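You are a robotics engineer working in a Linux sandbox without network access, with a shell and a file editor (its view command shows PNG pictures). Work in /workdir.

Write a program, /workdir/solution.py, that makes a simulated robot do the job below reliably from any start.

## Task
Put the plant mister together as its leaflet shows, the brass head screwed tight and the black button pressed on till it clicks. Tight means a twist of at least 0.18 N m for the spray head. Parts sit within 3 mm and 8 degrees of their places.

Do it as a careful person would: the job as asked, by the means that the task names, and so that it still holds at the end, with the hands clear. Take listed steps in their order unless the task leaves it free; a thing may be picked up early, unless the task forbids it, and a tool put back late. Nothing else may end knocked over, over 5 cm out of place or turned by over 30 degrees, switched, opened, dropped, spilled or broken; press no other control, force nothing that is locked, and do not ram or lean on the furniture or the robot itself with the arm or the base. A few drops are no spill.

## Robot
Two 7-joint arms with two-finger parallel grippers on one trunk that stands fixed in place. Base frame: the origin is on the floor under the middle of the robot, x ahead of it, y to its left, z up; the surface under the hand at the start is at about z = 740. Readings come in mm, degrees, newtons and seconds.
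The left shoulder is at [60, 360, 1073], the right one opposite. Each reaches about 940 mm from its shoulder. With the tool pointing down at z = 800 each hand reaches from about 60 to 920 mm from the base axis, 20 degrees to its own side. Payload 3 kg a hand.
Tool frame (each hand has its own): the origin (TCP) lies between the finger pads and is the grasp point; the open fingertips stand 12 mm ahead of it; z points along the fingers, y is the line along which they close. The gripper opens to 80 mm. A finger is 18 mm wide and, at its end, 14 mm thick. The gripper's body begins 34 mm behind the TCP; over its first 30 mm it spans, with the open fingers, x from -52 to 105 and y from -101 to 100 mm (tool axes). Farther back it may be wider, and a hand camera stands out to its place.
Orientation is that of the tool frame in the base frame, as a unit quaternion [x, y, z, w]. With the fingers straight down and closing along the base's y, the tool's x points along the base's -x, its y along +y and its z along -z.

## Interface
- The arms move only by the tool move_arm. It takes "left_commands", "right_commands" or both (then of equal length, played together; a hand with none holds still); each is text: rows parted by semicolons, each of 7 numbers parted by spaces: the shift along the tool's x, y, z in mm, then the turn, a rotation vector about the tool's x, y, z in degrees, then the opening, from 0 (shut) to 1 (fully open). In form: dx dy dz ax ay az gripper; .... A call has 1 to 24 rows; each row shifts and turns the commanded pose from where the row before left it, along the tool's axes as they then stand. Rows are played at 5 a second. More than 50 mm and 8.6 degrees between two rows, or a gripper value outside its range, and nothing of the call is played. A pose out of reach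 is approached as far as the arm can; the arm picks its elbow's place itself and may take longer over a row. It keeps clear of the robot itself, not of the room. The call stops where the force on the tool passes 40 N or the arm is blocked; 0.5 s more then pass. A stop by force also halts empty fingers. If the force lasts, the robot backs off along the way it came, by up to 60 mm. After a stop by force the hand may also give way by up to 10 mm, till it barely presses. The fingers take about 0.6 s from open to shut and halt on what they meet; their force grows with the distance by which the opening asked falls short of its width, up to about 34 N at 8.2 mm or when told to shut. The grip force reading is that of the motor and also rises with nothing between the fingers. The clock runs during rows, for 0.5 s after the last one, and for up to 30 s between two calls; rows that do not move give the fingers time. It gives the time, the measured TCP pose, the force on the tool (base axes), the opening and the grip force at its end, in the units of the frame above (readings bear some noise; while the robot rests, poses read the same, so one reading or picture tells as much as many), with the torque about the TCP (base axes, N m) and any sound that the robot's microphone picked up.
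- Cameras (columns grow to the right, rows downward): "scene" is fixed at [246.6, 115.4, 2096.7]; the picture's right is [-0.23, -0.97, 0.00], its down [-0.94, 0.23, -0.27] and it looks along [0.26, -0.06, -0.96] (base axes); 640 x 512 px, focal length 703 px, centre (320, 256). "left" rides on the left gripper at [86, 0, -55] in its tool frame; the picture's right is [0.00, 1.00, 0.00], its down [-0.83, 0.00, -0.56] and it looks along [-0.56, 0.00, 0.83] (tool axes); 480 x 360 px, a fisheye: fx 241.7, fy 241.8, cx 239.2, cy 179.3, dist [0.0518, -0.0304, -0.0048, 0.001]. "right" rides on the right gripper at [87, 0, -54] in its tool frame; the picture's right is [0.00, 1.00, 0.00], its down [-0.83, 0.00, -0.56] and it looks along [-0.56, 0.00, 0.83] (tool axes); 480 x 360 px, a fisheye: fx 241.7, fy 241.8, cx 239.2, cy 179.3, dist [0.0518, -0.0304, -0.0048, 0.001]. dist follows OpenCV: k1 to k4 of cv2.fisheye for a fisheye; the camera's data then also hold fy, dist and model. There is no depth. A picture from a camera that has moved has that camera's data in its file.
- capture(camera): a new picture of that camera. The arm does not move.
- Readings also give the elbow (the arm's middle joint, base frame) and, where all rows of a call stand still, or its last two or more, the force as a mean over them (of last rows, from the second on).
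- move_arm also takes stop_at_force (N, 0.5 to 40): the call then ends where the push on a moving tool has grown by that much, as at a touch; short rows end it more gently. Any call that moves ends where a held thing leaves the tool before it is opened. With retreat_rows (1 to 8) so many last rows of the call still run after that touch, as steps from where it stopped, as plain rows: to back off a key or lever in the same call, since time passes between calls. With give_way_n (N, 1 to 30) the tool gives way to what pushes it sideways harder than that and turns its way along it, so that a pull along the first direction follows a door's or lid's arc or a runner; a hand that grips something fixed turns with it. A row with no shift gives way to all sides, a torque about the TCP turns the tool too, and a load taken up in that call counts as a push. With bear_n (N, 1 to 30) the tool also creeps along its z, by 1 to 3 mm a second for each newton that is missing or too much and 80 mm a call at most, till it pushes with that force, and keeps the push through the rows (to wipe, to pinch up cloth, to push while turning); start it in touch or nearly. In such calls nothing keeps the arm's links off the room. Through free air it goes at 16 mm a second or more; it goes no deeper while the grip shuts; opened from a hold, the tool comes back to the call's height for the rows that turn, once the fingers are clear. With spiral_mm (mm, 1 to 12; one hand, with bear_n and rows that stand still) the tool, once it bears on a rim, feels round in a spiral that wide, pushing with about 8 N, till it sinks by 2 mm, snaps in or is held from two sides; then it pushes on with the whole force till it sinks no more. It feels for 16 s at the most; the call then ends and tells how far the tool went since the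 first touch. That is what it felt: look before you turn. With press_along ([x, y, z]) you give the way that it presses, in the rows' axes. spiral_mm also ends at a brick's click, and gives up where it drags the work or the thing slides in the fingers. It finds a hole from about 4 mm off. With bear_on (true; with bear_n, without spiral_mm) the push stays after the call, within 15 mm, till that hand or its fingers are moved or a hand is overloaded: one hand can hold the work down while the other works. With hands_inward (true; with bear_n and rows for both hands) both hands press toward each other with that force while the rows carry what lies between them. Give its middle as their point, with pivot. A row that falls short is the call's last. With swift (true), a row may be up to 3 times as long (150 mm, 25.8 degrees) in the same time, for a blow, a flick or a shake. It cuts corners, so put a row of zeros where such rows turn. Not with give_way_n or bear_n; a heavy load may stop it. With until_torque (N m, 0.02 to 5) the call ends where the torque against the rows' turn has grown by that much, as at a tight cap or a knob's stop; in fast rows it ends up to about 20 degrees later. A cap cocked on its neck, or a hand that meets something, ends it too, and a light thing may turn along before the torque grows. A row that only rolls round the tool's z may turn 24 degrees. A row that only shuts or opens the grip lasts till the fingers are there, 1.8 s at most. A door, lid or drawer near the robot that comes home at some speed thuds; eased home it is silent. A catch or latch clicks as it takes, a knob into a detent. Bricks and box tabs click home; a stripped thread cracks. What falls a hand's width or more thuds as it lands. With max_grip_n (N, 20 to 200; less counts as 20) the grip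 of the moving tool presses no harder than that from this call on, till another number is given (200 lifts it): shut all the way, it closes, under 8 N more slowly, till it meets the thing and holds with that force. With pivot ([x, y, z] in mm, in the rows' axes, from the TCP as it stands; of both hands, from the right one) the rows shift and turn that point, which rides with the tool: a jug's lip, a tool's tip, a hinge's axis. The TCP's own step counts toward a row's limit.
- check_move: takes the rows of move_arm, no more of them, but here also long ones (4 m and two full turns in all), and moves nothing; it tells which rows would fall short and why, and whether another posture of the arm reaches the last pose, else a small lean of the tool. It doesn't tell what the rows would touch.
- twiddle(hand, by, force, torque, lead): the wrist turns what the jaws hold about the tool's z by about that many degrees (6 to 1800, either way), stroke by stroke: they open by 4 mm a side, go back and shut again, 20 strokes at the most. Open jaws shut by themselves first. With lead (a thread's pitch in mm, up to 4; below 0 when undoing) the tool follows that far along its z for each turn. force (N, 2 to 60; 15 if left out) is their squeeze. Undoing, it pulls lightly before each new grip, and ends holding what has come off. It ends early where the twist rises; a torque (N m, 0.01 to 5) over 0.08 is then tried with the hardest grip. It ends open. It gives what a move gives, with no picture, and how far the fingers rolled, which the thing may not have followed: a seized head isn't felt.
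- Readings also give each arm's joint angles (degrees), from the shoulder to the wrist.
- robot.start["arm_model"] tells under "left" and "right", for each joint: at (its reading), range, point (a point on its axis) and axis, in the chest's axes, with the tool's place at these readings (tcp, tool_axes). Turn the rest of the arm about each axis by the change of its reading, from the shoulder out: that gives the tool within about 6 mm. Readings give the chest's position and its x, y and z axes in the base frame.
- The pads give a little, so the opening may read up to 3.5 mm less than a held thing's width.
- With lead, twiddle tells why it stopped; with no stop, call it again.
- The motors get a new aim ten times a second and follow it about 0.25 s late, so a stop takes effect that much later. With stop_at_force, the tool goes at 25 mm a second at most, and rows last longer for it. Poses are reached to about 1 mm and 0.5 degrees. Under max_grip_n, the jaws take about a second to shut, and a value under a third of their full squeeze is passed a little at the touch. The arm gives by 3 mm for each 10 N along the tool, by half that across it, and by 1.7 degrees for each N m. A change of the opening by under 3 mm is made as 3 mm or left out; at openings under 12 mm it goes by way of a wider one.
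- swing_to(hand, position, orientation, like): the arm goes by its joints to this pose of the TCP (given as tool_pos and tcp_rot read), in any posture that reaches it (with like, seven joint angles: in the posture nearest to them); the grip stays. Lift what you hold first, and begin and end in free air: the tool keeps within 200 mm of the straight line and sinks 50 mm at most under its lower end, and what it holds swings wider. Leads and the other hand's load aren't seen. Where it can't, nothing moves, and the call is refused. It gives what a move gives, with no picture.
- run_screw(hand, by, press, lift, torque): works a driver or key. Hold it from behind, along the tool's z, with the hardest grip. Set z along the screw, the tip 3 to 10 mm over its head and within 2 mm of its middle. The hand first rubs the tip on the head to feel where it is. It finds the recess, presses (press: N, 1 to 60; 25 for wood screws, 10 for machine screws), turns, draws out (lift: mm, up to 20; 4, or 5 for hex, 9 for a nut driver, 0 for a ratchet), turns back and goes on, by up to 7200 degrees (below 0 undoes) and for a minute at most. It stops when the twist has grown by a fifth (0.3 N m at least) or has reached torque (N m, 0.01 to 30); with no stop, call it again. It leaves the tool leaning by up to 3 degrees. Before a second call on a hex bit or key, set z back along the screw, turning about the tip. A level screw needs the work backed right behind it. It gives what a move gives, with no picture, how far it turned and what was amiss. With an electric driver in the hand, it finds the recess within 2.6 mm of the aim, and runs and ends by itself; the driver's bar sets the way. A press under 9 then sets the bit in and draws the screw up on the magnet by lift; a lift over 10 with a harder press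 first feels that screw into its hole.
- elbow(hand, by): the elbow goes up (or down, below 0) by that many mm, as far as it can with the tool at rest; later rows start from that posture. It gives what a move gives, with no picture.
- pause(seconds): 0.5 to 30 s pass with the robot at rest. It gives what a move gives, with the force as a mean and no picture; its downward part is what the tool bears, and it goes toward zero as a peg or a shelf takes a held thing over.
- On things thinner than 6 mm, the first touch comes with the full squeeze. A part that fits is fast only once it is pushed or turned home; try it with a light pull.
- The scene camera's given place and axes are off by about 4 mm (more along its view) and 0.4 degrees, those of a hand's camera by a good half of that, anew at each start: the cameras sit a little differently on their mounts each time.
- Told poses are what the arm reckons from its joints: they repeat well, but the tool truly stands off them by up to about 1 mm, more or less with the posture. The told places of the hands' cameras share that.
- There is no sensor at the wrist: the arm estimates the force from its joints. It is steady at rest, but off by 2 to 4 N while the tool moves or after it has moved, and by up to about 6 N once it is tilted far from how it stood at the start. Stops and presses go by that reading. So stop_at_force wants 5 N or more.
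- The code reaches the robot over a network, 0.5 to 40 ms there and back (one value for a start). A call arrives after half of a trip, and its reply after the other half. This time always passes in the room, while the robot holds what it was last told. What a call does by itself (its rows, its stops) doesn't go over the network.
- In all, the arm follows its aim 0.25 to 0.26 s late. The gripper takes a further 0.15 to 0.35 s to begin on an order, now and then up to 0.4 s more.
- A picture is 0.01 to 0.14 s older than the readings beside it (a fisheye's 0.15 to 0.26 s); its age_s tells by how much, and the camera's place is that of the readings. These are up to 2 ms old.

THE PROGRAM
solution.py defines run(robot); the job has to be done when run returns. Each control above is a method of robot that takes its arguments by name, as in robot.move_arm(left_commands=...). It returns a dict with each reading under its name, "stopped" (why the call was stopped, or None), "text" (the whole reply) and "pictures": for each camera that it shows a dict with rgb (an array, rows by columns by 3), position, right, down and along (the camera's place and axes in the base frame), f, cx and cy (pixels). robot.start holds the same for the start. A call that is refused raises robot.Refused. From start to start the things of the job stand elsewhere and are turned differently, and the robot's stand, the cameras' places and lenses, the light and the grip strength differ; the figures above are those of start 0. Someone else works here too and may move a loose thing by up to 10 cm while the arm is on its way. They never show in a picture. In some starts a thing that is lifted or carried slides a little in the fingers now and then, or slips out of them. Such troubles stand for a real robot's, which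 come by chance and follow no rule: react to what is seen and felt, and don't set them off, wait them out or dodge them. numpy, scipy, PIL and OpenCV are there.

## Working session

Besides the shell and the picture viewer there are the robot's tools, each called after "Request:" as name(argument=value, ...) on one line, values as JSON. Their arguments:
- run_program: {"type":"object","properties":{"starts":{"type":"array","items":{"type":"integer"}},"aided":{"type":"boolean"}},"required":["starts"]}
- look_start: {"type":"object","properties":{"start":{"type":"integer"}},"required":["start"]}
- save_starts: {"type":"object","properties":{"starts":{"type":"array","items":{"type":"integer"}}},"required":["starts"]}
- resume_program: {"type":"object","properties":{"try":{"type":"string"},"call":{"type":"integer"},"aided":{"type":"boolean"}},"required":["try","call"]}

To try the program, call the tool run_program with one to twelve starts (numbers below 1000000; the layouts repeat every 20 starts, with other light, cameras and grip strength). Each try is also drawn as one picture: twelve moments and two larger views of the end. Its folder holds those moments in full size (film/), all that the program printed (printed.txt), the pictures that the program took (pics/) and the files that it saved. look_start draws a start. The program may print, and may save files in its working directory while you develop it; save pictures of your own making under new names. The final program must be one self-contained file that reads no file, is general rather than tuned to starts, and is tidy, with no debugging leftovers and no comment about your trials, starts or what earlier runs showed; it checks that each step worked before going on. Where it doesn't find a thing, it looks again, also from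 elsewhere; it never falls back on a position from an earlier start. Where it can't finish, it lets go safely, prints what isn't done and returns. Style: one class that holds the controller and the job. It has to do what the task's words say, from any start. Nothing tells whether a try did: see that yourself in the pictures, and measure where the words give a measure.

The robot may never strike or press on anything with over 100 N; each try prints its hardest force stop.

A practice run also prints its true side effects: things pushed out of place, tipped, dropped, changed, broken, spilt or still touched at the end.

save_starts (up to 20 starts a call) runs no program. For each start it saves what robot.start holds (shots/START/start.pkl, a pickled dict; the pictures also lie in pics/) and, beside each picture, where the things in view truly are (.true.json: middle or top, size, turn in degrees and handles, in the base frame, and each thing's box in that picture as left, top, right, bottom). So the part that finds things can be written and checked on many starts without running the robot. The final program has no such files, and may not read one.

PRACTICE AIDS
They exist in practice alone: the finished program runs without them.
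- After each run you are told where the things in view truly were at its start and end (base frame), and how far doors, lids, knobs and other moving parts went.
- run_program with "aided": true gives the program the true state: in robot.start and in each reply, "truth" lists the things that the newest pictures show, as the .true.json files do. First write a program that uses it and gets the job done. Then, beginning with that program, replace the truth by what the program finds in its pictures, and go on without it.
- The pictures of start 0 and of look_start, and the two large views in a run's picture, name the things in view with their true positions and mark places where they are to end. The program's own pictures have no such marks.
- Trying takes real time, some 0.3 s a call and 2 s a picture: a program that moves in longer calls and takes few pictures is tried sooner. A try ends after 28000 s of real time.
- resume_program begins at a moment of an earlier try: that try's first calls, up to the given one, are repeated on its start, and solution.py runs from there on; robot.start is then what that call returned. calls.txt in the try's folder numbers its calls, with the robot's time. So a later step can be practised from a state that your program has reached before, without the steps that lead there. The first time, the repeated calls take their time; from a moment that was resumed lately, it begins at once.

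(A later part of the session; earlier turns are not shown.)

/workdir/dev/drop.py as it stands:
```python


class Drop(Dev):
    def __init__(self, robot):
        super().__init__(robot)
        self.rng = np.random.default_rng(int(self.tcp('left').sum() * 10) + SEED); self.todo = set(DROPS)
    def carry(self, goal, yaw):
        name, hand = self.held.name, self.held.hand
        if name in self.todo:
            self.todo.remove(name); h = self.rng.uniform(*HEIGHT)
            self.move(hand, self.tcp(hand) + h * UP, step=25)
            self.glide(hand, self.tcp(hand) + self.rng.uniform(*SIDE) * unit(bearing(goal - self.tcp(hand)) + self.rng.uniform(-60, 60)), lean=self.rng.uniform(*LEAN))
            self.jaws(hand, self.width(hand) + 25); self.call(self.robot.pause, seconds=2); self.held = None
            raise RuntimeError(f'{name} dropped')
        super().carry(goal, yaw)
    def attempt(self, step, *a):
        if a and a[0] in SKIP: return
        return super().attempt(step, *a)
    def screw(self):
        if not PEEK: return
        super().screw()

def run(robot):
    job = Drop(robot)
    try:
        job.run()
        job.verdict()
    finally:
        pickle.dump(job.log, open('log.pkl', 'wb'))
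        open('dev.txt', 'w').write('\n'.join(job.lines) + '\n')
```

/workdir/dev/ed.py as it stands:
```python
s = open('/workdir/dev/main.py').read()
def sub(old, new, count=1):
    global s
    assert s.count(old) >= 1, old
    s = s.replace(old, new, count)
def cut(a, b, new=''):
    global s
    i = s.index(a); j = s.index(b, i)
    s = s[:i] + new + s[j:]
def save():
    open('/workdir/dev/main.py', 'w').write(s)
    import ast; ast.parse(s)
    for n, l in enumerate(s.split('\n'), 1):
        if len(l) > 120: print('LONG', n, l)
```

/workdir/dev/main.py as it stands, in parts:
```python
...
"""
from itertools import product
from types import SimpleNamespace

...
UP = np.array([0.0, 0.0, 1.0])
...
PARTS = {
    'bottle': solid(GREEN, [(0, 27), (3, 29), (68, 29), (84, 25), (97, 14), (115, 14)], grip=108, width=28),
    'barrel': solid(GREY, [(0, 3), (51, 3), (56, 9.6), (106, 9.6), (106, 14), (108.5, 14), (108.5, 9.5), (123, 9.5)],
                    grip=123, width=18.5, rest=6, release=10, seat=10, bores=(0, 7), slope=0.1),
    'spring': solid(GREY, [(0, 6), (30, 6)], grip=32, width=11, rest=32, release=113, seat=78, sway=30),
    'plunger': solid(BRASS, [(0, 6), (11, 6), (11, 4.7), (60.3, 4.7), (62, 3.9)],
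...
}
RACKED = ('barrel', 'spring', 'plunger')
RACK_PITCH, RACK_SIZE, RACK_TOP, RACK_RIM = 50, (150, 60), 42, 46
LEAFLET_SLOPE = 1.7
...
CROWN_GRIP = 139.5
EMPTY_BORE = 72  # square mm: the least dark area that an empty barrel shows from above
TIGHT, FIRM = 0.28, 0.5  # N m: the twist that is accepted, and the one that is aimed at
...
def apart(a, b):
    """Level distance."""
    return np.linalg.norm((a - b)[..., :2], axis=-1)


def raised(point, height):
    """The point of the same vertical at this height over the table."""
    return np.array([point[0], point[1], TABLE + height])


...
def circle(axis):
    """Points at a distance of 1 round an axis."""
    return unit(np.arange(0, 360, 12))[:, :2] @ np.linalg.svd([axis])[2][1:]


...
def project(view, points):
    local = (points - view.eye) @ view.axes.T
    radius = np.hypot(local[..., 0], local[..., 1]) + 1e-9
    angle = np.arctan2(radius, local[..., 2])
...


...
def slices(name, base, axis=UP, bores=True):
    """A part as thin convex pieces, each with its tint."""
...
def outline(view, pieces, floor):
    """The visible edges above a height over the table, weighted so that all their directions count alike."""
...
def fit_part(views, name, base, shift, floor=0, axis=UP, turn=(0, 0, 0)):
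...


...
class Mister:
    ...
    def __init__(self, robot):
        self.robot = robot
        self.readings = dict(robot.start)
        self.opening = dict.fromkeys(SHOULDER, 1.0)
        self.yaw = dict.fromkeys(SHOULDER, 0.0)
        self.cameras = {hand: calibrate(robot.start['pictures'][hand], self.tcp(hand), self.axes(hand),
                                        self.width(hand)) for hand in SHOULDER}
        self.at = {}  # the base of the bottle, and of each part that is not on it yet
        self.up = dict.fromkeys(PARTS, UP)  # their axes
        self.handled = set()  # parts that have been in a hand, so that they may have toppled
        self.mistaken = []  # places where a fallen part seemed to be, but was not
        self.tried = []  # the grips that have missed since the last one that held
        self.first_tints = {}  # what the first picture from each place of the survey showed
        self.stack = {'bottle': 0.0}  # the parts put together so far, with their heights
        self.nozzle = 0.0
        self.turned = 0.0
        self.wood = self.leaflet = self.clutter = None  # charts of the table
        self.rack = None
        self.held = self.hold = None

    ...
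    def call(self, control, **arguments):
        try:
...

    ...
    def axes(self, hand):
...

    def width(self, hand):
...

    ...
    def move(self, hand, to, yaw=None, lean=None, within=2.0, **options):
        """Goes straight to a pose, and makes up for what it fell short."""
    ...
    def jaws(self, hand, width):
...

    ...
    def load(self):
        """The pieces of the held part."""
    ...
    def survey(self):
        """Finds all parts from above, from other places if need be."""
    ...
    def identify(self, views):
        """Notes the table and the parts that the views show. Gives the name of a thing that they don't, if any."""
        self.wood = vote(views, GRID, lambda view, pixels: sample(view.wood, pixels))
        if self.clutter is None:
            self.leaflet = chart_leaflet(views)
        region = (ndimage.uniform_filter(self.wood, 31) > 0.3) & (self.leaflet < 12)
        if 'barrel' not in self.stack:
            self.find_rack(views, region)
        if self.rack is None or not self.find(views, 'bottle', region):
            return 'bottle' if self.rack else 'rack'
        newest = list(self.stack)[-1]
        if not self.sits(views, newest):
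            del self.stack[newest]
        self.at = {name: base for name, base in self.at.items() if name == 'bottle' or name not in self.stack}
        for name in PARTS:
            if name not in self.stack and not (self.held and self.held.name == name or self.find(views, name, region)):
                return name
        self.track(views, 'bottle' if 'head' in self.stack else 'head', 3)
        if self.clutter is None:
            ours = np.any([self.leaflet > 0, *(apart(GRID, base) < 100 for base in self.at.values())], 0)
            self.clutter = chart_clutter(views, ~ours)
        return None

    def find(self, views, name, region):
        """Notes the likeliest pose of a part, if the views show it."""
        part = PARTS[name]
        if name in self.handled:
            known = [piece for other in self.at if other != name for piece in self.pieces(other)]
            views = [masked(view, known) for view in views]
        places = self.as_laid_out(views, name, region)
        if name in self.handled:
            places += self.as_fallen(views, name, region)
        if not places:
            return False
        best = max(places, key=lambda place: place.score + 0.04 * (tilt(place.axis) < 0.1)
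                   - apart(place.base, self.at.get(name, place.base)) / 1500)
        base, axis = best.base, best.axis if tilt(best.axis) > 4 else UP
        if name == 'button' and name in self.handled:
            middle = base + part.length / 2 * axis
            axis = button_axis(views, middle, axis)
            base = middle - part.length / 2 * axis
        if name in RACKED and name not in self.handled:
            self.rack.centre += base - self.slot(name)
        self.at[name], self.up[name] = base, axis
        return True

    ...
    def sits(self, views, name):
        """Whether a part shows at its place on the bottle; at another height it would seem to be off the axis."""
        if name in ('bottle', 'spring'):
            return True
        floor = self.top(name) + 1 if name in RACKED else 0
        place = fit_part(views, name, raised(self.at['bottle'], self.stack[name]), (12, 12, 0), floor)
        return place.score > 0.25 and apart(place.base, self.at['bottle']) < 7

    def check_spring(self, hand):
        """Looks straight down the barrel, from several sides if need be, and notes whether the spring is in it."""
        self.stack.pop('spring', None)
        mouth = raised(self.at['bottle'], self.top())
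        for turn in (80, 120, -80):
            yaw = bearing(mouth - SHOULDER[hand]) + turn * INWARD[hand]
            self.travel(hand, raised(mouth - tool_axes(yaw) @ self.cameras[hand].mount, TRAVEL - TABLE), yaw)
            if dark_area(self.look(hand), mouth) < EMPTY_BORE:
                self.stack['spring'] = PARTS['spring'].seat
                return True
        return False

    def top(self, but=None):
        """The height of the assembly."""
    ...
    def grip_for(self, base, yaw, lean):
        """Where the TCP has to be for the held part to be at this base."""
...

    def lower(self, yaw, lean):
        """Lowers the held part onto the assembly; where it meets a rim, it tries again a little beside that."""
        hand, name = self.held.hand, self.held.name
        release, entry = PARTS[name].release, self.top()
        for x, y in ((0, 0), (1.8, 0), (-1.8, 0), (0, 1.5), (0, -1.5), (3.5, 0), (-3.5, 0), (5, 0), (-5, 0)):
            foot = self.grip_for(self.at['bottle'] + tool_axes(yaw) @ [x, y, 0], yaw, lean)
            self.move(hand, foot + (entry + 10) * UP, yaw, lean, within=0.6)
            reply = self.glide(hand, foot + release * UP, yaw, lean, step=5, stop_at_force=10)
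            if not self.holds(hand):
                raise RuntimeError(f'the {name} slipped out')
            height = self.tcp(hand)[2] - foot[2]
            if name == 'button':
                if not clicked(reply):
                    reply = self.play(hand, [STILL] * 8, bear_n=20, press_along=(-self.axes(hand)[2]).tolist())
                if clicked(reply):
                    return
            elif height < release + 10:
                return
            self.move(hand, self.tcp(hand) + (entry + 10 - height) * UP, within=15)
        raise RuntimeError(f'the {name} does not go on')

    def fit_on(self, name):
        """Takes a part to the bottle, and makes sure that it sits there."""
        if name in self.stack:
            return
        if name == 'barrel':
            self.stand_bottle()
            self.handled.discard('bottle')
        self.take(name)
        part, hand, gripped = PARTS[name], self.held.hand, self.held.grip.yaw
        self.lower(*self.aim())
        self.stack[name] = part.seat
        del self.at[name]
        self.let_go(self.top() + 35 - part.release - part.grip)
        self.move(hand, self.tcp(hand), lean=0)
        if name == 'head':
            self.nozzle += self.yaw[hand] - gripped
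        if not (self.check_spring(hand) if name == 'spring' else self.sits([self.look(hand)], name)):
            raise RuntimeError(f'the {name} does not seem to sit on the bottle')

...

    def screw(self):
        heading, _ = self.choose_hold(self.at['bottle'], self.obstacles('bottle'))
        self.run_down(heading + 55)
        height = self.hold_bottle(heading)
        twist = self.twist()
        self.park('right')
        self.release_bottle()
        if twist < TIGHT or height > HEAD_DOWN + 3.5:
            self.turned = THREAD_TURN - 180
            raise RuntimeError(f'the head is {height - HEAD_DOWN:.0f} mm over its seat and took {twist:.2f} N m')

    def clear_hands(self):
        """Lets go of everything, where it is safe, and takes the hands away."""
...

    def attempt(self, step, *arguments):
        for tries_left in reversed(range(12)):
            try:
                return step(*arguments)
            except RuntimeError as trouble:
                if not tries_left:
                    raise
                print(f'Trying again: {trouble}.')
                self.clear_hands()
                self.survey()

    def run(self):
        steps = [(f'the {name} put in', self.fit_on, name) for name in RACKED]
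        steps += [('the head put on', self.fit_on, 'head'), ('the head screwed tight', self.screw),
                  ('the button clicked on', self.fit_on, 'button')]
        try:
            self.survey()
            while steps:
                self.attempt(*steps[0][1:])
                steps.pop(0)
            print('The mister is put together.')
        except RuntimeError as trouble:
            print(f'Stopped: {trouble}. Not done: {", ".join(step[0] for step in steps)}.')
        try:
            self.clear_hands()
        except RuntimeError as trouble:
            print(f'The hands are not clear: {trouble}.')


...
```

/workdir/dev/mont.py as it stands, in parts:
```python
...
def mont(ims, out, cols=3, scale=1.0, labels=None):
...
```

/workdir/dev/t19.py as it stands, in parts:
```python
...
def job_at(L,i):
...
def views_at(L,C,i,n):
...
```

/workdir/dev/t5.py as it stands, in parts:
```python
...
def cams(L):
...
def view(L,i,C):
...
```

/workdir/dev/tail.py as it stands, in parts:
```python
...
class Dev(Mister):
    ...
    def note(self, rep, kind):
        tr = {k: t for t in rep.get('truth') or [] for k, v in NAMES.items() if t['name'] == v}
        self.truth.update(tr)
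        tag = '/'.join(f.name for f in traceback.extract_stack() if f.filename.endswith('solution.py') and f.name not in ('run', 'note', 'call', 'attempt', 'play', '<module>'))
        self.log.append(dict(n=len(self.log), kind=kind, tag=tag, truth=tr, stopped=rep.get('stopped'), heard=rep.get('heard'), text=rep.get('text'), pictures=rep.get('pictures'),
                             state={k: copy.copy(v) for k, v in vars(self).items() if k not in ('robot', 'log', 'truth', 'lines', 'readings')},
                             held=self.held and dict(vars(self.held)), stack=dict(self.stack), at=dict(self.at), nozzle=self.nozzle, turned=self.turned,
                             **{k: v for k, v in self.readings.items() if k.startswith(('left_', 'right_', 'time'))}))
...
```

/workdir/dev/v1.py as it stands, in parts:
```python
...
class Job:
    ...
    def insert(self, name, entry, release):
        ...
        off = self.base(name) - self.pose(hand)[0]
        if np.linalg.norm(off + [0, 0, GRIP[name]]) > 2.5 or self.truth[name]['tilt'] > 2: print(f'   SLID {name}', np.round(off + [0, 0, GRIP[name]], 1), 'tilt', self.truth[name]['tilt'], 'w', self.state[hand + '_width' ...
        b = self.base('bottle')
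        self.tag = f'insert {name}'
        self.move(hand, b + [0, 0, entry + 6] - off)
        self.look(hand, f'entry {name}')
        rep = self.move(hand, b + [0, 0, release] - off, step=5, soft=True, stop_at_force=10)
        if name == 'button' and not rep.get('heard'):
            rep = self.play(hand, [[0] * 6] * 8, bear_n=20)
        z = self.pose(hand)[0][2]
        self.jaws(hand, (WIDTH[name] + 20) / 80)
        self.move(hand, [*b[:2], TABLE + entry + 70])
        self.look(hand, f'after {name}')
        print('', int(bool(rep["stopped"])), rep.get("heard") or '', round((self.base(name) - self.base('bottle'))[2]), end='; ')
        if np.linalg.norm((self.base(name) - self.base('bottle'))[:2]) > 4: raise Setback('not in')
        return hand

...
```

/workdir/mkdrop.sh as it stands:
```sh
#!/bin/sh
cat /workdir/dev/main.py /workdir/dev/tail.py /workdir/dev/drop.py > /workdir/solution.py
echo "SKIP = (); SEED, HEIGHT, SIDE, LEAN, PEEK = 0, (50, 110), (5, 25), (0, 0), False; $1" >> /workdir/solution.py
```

```bash
cd /workdir/dev; cat > t33.py <<'E'
from t19 import *
import glob,collections
from multiprocessing import Pool
def one(d):
    out=[]; L=load(d); C=cams(L); seen=collections.Counter()
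    for i in [int(l.split()[0]) for l in open(d+'/dev.txt') if 'survey None' in l]:
        if i+1>=len(L): continue
        j=job_at(L,i+1); nxt=[n for n in M.PARTS if n not in j.stack]
        if not nxt or nxt[0]=='spring' or j.held or seen[nxt[0]]>=1: continue
        name=nxt[0]; seen[name]+=1; V=[view(L,k,C)[0] for k in [k for k,e in enumerate(L[:i+1]) if e['kind']=='capture'][-4:]]
        j.stack[name]=M.PARTS[name].seat
        q=M.fit_part(V,name,M.raised(j.at['bottle'],j.stack[name]),(12,12,0),j.top(name)+1 if name in M.RACKED else 0)
        out.append((name,round(q.score,2),round(M.apart(q.base,j.at['bottle']),1)))
    return out
R=collections.defaultdict(list)
with Pool(4) as p:
    for o in p.map(one,sorted(glob.glob('/workdir/runs/03[2-7]_*')+glob.glob('/workdir/runs/040_*'))):
        for n,s,d in o: R[n].append((float(s),float(d)))
for n,v in R.items(): print(n,len(v),sorted(v)[::-1][:8])
E
python3 t33.py
```

```text
barrel 52 [(0.16, 20.4), (0.14, 19.7), (0.13, 23.0), (0.1, 18.2), (0.09, 11.4), (0.06, 23.7), (0.06, 15.1), (0.06, 7.2)]
button 12 [(0.02, 11.3), (0.01, 17.3), (0.01, 12.2), (0.01, 11.7), (0.01, 7.8), (0.0, 16.7), (-0.0, 13.5), (0.0, 11.5)]
head 15 [(0.1, 6.7), (0.1, 5.1), (0.09, 11.6), (0.09, 6.2), (0.09, 4.5), (0.09, 4.1), (0.08, 10.8), (0.08, 9.9)]
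plunger 4 [(0.27, 14.7), (0.26, 14.5), (0.0, 5.6), (0.0, 3.8)]
```

```bash
cd /workdir/dev; python3 - <<'E'
from ed import *
sub("""        newest = list(self.stack)[-1]
        if not self.sits(views, newest):
            del self.stack[newest]
        self.at = {name: base for name, base in self.at.items() if name == 'bottle' or name not in self.stack}
""","""        self.check_stack(views)
""")
sub('''    def find(self, views, name, region):
''','''    def check_stack(self, views):
        """Strikes off the newest part if it does not sit on the bottle, or adds one that has slipped into its place."""
        newest, following = list(self.stack)[-1], next((name for name in PARTS if name not in self.stack), None)
        if not self.sits(views, newest):
            del self.stack[newest]
        elif following in self.handled - {'spring', 'button'} and not self.held and self.sits(views, following):
            self.add_to_stack(following)

    def add_to_stack(self, name):
        self.stack[name] = PARTS[name].seat
        self.at.pop(name, None)
        if name == 'head':
            self.turned = 0.0

    def find(self, views, name, region):
''')
sub("""        place = fit_part(views, name, raised(self.at['bottle'], self.stack[name]), (12, 12, 0), floor)
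""","""        seat = raised(self.at['bottle'], self.stack.get(name, PARTS[name].seat))
        place = fit_part(views, name, seat, (12, 12, 0), floor)
""")
sub("""                self.stack['spring'] = PARTS['spring'].seat
""","""                self.add_to_stack('spring')
""")
sub("""        self.stack[name] = part.seat
        del self.at[name]
""","""        self.add_to_stack(name)
""")
sub("""        if name in self.stack:
            return
        if name == 'barrel':""","""        if name == 'barrel':""")
sub("bear_n=20, press_along=(-self.axes(hand)[2]).tolist())","bear_n=20)")
sub("EMPTY_BORE = 72 ","EMPTY_BORE = 75 ")
sub("        self.turned = 0.0\n        self.wood","        self.turned = 0.0  # how far the head has been run down\n        self.tight = False\n        self.wood")
sub("        self.nozzle = 0.0\n","        self.nozzle = 0.0  # its direction\n")
sub("""took {twist:.2f} N m')
""","""took {twist:.2f} N m')
        self.tight = True
""")
cut("    def attempt(self","        try:\n            self.clear_hands()\n        except",'''    def remaining(self):
        """The steps that are still to be done, in the leaflet's order."""
        return [step for step in STEPS if not (self.tight if step == 'screwing' else step in self.stack)]

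    def assemble(self):
        failures = Counter()
        self.survey()
        while self.remaining():
            step = self.remaining()[0]
            try:
                if step == 'screwing':
                    self.screw()
                else:
                    self.fit_on(step)
            except RuntimeError as trouble:
                failures[step] += 1
                if failures[step] == TRIES:
                    raise
                print(f'Trying again: {trouble}.')
                self.clear_hands()
                self.survey()

    def run(self):
        try:
            self.assemble()
            print('The mister is put together.')
        except RuntimeError as trouble:
            undone = ', '.join(STEPS[step] for step in self.remaining()) or 'the last check'
            print(f'Stopped: {trouble}. Not done: {undone}.')
''')
sub("from itertools import product\n","from collections import Counter\nfrom itertools import product\n")
sub("RACKED = ('barrel', 'spring', 'plunger')\n","""STEPS = {'barrel': 'the barrel put in', 'spring': 'the spring put in', 'plunger': 'the plunger put in',
         'head': 'the head put on', 'screwing': 'the head screwed tight', 'button': 'the button clicked on'}
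TRIES = 12  # for each step
RACKED = ('barrel', 'spring', 'plunger')
""")
save()
s=open('tail.py').read()
s=s.replace("raised(self.at['bottle'], self.stack[name])","raised(self.at['bottle'], self.stack.get(name, PARTS[name].seat))").replace("'attempt', 'play'","'attempt', 'assemble', 'play'")
open('tail.py','w').write(s)
s=open('drop.py').read()
s=s.replace("""    def attempt(self, step, *a):
        if a and a[0] in SKIP: return
        return super().attempt(step, *a)
""","").replace("        if not PEEK: return\n","        if not PEEK: self.tight = True; return\n")
s=s.replace("    def screw(self):","""    def lower(self, yaw, lean):
        name, hand = self.held.name, self.held.hand
        if name in self.late:
            self.late.remove(name); foot = self.grip_for(self.at['bottle'], yaw, lean)
            self.move(hand, foot + (self.top() + 10) * UP, yaw, lean, within=0.6); self.move(hand, foot + (self.top() + self.rng.uniform(-4, 6)) * UP, yaw, lean)
            self.jaws(hand, self.width(hand) + 25); self.call(self.robot.pause, seconds=2); self.held = None
            raise RuntimeError(f'{name} dropped late')
        super().lower(yaw, lean)
    def screw(self):""").replace("self.todo = set(DROPS)","self.todo = set(DROPS); self.late = set(LATE)")
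open('drop.py','w').write(s)
s=open('loop.py').read()
s=s.replace("    def run(self):","""    def attempt(self, step, *a):
        for left in reversed(range(8)):
            try: return step(*a)
            except RuntimeError as e:
                if not left: raise
                print('Trying again', e); self.clear_hands(); self.survey()
    def run(self):""")
open('loop.py','w').write(s)
E
cd ..; sed -i 's/echo "SKIP = ();/echo "LATE = ();/' mkdrop.sh; sed -n '/    def identify/,/    def check_stack/p' dev/main.py; tail -25 dev/main.py; ./mkdrop.sh "DROPS=[]; LATE=['barrel','spring','plunger','head','button']; PEEK=True"
```

```text
    def identify(self, views):
        """Notes the table and the parts that the views show. Gives the name of a thing that they don't, if any."""
        self.wood = vote(views, GRID, lambda view, pixels: sample(view.wood, pixels))
        if self.clutter is None:
            self.leaflet = chart_leaflet(views)
        region = (ndimage.uniform_filter(self.wood, 31) > 0.3) & (self.leaflet < 12)
        if 'barrel' not in self.stack:
            self.find_rack(views, region)
        if self.rack is None or not self.find(views, 'bottle', region):
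            return 'bottle' if self.rack else 'rack'
        self.check_stack(views)
        for name in PARTS:
            if name not in self.stack and not (self.held and self.held.name == name or self.find(views, name, region)):
                return name
        self.track(views, 'bottle' if 'head' in self.stack else 'head', 3)
        if self.clutter is None:
            ours = np.any([self.leaflet > 0, *(apart(GRID, base) < 100 for base in self.at.values())], 0)
            self.clutter = chart_clutter(views, ~ours)
        return None

    def check_stack(self, views):
                else:
                    self.fit_on(step)
            except RuntimeError as trouble:
                failures[step] += 1
                if failures[step] == TRIES:
                    raise
                print(f'Trying again: {trouble}.')
                self.clear_hands()
                self.survey()

    def run(self):
        try:
            self.assemble()
            print('The mister is put together.')
        except RuntimeError as trouble:
            undone = ', '.join(STEPS[step] for step in self.remaining()) or 'the last check'
            print(f'Stopped: {trouble}. Not done: {undone}.')
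        try:
            self.clear_hands()
        except RuntimeError as trouble:
            print(f'The hands are not clear: {trouble}.')


def run(robot):
    Mister(robot).run()
```

Request:
run_program(starts=[6,11,17], aided=true)

```text
start 6: the program ran to its end; ended at 720 s after 326 calls; force stops 0; side effects: none; picture: runs/041_start6/film.png
truly, at the start (base frame, mm): mister bottle middle [500.0, -18.0, 797.0], turned 111.0 degrees; pump barrel middle [648.0, 117.0, 807.0], turned -113.0 degrees; pump spring middle [628.0, 72.0, 788.0], turned -113.0 degrees; pump plunger middle [608.0, 26.0, 793.0], turned -113.0 degrees; spray head middle [534.0, -124.0, 756.0], turned -167.0 degrees; thumb button middle [593.0, -258.0, 748.0], turned 31.0 degrees; clear pane middle [637.0, -469.0, 803.0], turned 0.0 degrees; corner post middle [487.0, -460.0, 819.0], turned 0.0 degrees; pump parts holder middle [628.0, 72.0, 761.0], turned -113.0 degrees; clear pane middle [637.0, -513.0, 803.0], turned 0.0 degrees; corner post middle [487.0, -510.0, 819.0], turned -90.0 degrees; mister leaflet middle [896.0, -92.0, 873.0], turned -82.0 degrees; clear pane middle [637.0, -557.0, 803.0], turned 0.0 degrees; corner post middle [487.0, -560.0, 819.0], turned -90.0 degrees; pane holder middle [637.0, -535.0, 753.0], turned -90.0 degrees; clear pane middle [637.0, -601.0, 803.0], turned 0.0 degrees
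truly, at the end (base frame, mm): mister bottle middle [500.0, -18.0, 797.0], turned 111.0 degrees; pump barrel middle [500.0, -17.0, 811.0], turned -129.0 degrees; pump spring middle [500.0, -16.0, 834.0], turned -144.0 degrees; pump plunger middle [608.0, 26.0, 793.0], turned -113.0 degrees; spray head middle [534.0, -124.0, 756.0], turned -167.0 degrees; thumb button middle [593.0, -258.0, 748.0], turned 31.0 degrees; corner post middle [487.0, -460.0, 819.0], turned 0.0 degrees; corner post middle [487.0, -510.0, 819.0], turned -90.0 degrees; corner post middle [487.0, -560.0, 819.0], turned -90.0 degrees; corner post middle [487.0, -610.0, 819.0], turned -180.0 degrees; post holder middle [487.0, -535.0, 753.0], turned -90.0 degrees; clear pane middle [637.0, -469.0, 803.0], turned 0.0 degrees; clear pane middle [637.0, -513.0, 803.0], turned 0.0 degrees; clear pane middle [637.0, -557.0, 803.0], turned 0.0 degrees; clear pane middle [637.0, -601.0, 803.0], turned 0.0 degrees; pane holder middle [637.0, -535.0, 753.0], turned -90.0 degrees
Trying again: barrel dropped late.
Trying again: spring dropped late.
Trying again: the left hand was stopped: stopped in row 6 (left hand): the force on the tool changed by as much as was asked; the commanded pose now lies on the row's line, as far along as the tool got.
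Trying again: the left hand fell 43 mm short.
Trying again: the left hand fell 27 mm short.
Trying again: the left hand fell 50 mm short.
Trying again: the left hand fell 50 mm short.
Trying again: the left hand fell 50 mm short.
Trying again: the left hand fell 56 mm short.
Trying again: the left hand fell 50 mm short.
Trying again: the left hand fell 49 mm short.
Trying again: the left hand fell 56 mm short.
Stopped: the left hand fell 36 mm short. Not done: the spring put in, the plunger put in, the head put on, the head screwed tight, the button clicked on.

start 11: the program ran to its end; ended at 1524 s after 792 calls; force stops 0; side effects: none; picture: runs/041_start11/film.png
truly, at the start (base frame, mm): mister bottle middle [547.0, -19.0, 797.0], turned 141.0 degrees; pump barrel middle [578.0, 205.0, 807.0], turned -69.0 degrees; pump spring middle [594.0, 158.0, 788.0], turned -69.0 degrees; pump plunger middle [612.0, 111.0, 793.0], turned -69.0 degrees; spray head middle [633.0, -123.0, 756.0], turned -65.0 degrees; thumb button middle [683.0, -38.0, 748.0], turned 54.0 degrees; corner post middle [487.0, -410.0, 819.0], turned 0.0 degrees; pump parts holder middle [594.0, 158.0, 761.0], turned -69.0 degrees; clear pane middle [637.0, -419.0, 803.0], turned 0.0 degrees; corner post middle [487.0, -460.0, 819.0], turned -90.0 degrees; clear pane middle [637.0, -463.0, 803.0], turned 0.0 degrees; corner post middle [487.0, -510.0, 819.0], turned -90.0 degrees; clear pane middle [637.0, -507.0, 803.0], turned 0.0 degrees; post holder middle [487.0, -485.0, 753.0], turned -90.0 degrees; pane holder middle [637.0, -485.0, 753.0], turned -90.0 degrees; corner post middle [487.0, -560.0, 819.0], turned 180.0 degrees
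truly, at the end (base frame, mm): mister bottle middle [559.0, -12.0, 797.0], turned -4.0 degrees; pump plunger middle [559.0, -12.0, 881.0], turned 106.0 degrees; spray head middle [569.0, -15.0, 861.0], turned 164.0 degrees; thumb button middle [557.0, -12.0, 914.0], turned 52.0 degrees; corner post middle [487.0, -460.0, 819.0], turned -90.0 degrees; corner post middle [487.0, -510.0, 819.0], turned -90.0 degrees; corner post middle [487.0, -410.0, 819.0], turned 0.0 degrees; corner post middle [487.0, -560.0, 819.0], turned 180.0 degrees; post holder middle [487.0, -485.0, 753.0], turned -90.0 degrees; clear pane middle [637.0, -463.0, 803.0], turned 0.0 degrees; clear pane middle [637.0, -507.0, 803.0], turned 0.0 degrees; clear pane middle [637.0, -419.0, 803.0], turned 0.0 degrees; clear pane middle [637.0, -551.0, 803.0], turned 0.0 degrees; pane holder middle [637.0, -485.0, 753.0], turned -90.0 degrees
Trying again: barrel dropped late.
Trying again: spring dropped late.
Trying again: the spring is not where it seemed to be.
Trying again: the spring is not where it seemed to be.
Trying again: plunger dropped late.
Trying again: head dropped late.
Trying again: button dropped late.
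Trying again: the button is not where it seemed to be.
Trying again: the button is not where it seemed to be.
Trying again: the button is not where it seemed to be.
Trying again: the button is not where it seemed to be.
Trying again: the button is not where it seemed to be.
Trying again: the button is not where it seemed to be.
Trying again: the button is not where it seemed to be.
Trying again: the button is not where it seemed to be.
Trying again: the button is not where it seemed to be.
Trying again: the button is not where it seemed to be.
Stopped: the button is not where it seemed to be. Not done: the button clicked on.

start 17: the program ran to its end; ended at 1709 s after 890 calls; force stops 0; side effects: none; picture: runs/041_start17/film.png
truly, at the start (base frame, mm): mister bottle middle [630.0, 21.0, 797.0], turned 145.0 degrees; pump barrel middle [666.0, 222.0, 807.0], turned -90.0 degrees; pump spring middle [665.0, 173.0, 788.0], turned -90.0 degrees; pump plunger middle [665.0, 123.0, 793.0], turned -90.0 degrees; spray head middle [591.0, -155.0, 756.0], turned 54.0 degrees; thumb button middle [555.0, -4.0, 748.0], turned 27.0 degrees; clear pane middle [637.0, -419.0, 803.0], turned 0.0 degrees; corner post middle [487.0, -410.0, 819.0], turned 0.0 degrees; clear pane middle [637.0, -463.0, 803.0], turned 0.0 degrees; pump parts holder middle [665.0, 173.0, 761.0], turned -90.0 degrees; mister leaflet middle [876.0, -19.0, 873.0], turned -87.0 degrees; corner post middle [487.0, -460.0, 819.0], turned -90.0 degrees; clear pane middle [637.0, -507.0, 803.0], turned 0.0 degrees; corner post middle [487.0, -510.0, 819.0], turned -90.0 degrees; pane holder middle [637.0, -485.0, 753.0], turned -90.0 degrees; clear pane middle [637.0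, -551.0, 803.0], turned 0.0 degrees
truly, at the end (base frame, mm): mister bottle middle [641.0, 21.0, 797.0], turned -92.0 degrees; pump plunger middle [641.0, 21.0, 881.0], turned -4.0 degrees; spray head middle [652.0, 19.0, 861.0], turned 168.0 degrees; thumb button middle [641.0, 21.0, 913.0], turned 6.0 degrees; corner post middle [487.0, -460.0, 819.0], turned -90.0 degrees; corner post middle [487.0, -510.0, 819.0], turned -90.0 degrees; corner post middle [487.0, -410.0, 819.0], turned 0.0 degrees; corner post middle [487.0, -560.0, 819.0], turned -180.0 degrees; post holder middle [487.0, -485.0, 753.0], turned -90.0 degrees; clear pane middle [637.0, -463.0, 803.0], turned 0.0 degrees; clear pane middle [637.0, -507.0, 803.0], turned 0.0 degrees; clear pane middle [637.0, -419.0, 803.0], turned 0.0 degrees; clear pane middle [637.0, -551.0, 803.0], turned 0.0 degrees; pane holder middle [637.0, -485.0, 753.0], turned -90.0 degrees
Trying again: barrel dropped late.
Trying again: spring dropped late.
Trying again: the spring is not where it seemed to be.
Trying again: the spring is not where it seemed to be.
Trying again: the spring is not where it seemed to be.
Trying again: the spring is not where it seemed to be.
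Trying again: the spring is not where it seemed to be.
Trying again: plunger dropped late.
Trying again: head dropped late.
Trying again: button dropped late.
Trying again: the button is not where it seemed to be.
Trying again: the button is not where it seemed to be.
Trying again: the button is not where it seemed to be.
Trying again: the button is not where it seemed to be.
Trying again: the button is not where it seemed to be.
Trying again: the button is not where it seemed to be.
Trying again: the button is not where it seemed to be.
Trying again: the button is not where it seemed to be.
Trying again: the button is not where it seemed to be.
Trying again: the button is not where it seemed to be.
Stopped: the button is not where it seemed to be. Not done: the button clicked on.
```

```bash
cd /workdir; grep -E "find|grip |area" runs/041_start6/dev.txt | cut -c1-130 | head -12; grep -E "find spring|area" runs/041_start17/dev.txt runs/041_start11/dev.txt | cut -c1-140; cd dev; cat > t34.py <<'E'
from t19 import *
ims=[]
def show(r,i,n,name):
    L=load('/workdir/runs/'+r); C=cams(L); V=views_at(L,C,i,n); j=job_at(L,i+1); p=M.PARTS[name]; c=j.at[name]+p.length/2*j.up[name]; row=[]
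    print(r,i,c,M.fit_part(V,name,j.at[name],(1,1,1),0,j.up[name]).score)
    for v in V:
        im=cv2.resize(v.rgb,None,fx=2,fy=2,interpolation=cv2.INTER_CUBIC)
        e=M.outline(v,M.slices(name,j.at[name],j.up[name]),0)
        for x,y in M.project(v,e.points)[::3]: cv2.circle(im,(int(2*x+1),int(2*y+1)),1,(255,0,0),-1)
        row.append(cv2.getRectSubPix(im,(200,200),tuple(float(x) for x in 2*M.project(v,c[None])[0])))
    while len(row)<4: row.append(row[0]*0)
    return np.hstack(row)
for r,k in (('041_start6',2),('041_start17',4),('041_start11',2)):
    F=[l.split() for l in open(f'/workdir/runs/{r}/dev.txt') if 'find spring' in l and 'True' in l][:k]
    for f in F: ims.append(show(r,int(f[0]),int(f[3]),'spring'))
mont(ims,'/tmp/a.png',cols=2)
E
python3 t34.py
```

```text
91 find spring 4 True tilt 0 b 0 true 0 err [286.6  50.6 -79. ] at [500. -16. 834.]
110 find spring 3 True tilt 90 b -82 true 0 err [291.3  13.  -88. ] at [500. -16. 834.]
110 grip left spring yaw 8 lean -25 upright None release -25 w 30 room -25
131 find spring 4 True tilt 0 b 0 true 0 err [386.4 270.6 -79. ] at [500. -16. 834.]
152 find spring 4 True tilt 0 b 0 true 0 err [371.5 270.4 -79. ] at [500. -16. 834.]
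172 find spring 4 True tilt 0 b 0 true 0 err [392.3 267.9 -79. ] at [500. -16. 834.]
194 find spring 4 True tilt 0 b 0 true 0 err [393.5 267.9 -79. ] at [500. -16. 834.]
215 find spring 4 True tilt 0 b 0 true 0 err [393.  267.6 -79. ] at [500. -16. 834.]
235 find spring 4 True tilt 0 b 0 true 0 err [392.6 268.6 -79. ] at [500. -16. 834.]
256 find spring 4 True tilt 0 b 0 true 0 err [388.3 270.  -79. ] at [500. -16. 834.]
276 find spring 4 True tilt 0 b 0 true 0 err [388.  269.7 -79. ] at [500. -16. 834.]
296 find spring 4 True tilt 0 b 0 true 0 err [392.6 270.  -79. ] at [500. -16. 834.]
runs/041_start17/dev.txt:95 find spring 4 True tilt 0 b 0 true 0 err [-274.7   -9.2  -79. ] at [630.  20. 834.]
runs/041_start17/dev.txt:110 find spring 3 False tilt 0 b 0 true 0 err [-274.7   -9.2  -79. ] at [630.  20. 834.]
runs/041_start17/dev.txt:127 find spring 4 True tilt 0 b 0 true 0 err [-274.6  -60.5  -79. ] at [630.  20. 834.]
runs/041_start17/dev.txt:143 find spring 3 False tilt 0 b 0 true 0 err [-274.6  -60.5  -79. ] at [630.  20. 834.]
runs/041_start17/dev.txt:160 find spring 4 True tilt 0 b 0 true 0 err [-272.7  -48.   -79. ] at [630.  20. 834.]
runs/041_start17/dev.txt:176 find spring 3 False tilt 0 b 0 true 0 err [-272.7  -48.   -79. ] at [630.  20. 834.]
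runs/041_start17/dev.txt:193 find spring 4 True tilt 0 b 0 true 0 err [-271.4  -21.9  -79. ] at [630.  20. 834.]
runs/041_start17/dev.txt:208 find spring 3 False tilt 0 b 0 true 0 err [-271.4  -21.9  -79. ] at [630.  20. 834.]
runs/041_start17/dev.txt:227 find spring 4 True tilt 0 b 0 true 0 err [-274.5  -90.4  -79. ] at [630.  20. 834.]
runs/041_start17/dev.txt:242 find spring 3 False tilt 0 b 0 true 0 err [-274.5  -90.4  -79. ] at [630.  20. 834.]
runs/041_start17/dev.txt:261 find spring 4 False tilt 0 b 0 true 0 err [-274.5  -90.4  -79. ] at [630.  20. 834.]
runs/041_start17/dev.txt:264 area spring True [47.0]
runs/041_start11/dev.txt:92 find spring 4 True tilt 0 b 0 true 0 err [-190.6   14.6  -79. ] at [548. -19. 834.]
runs/041_start11/dev.txt:106 find spring 3 False tilt 0 b 0 true 0 err [-190.6   14.6  -79. ] at [548. -19. 834.]
runs/041_start11/dev.txt:124 find spring 4 True tilt 0 b 0 true 0 err [-192.6   37.5  -79. ] at [548. -19. 834.]
runs/041_start11/dev.txt:138 find spring 3 False tilt 0 b 0 true 0 err [-192.6   37.5  -79. ] at [548. -19. 834.]
runs/041_start11/dev.txt:157 find spring 4 False tilt 0 b 0 true 0 err [-192.6   37.5  -79. ] at [548. -19. 834.]
runs/041_start11/dev.txt:160 area spring True [54.25]
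041_start6 91 [786.61  34.59 755.  ] 0.23703976363408732
041_start6 110 [791.32  -3.01 745.97] 0.3635925636898491
041_start17 95 [355.27  10.8  755.  ] 0.3603679553523469
041_start17 127 [355.42 -40.46 755.  ] 0.2637164451316791
041_start17 160 [357.31 -27.99 755.  ] 0.2949556844141484
041_start17 193 [358.65  -1.87 755.  ] 0.49454643323479586
041_start11 92 [357.35  -4.42 755.  ] 0.5199555139127761
041_start11 124 [355.4   18.55 755.  ] 0.3280672443117281
```

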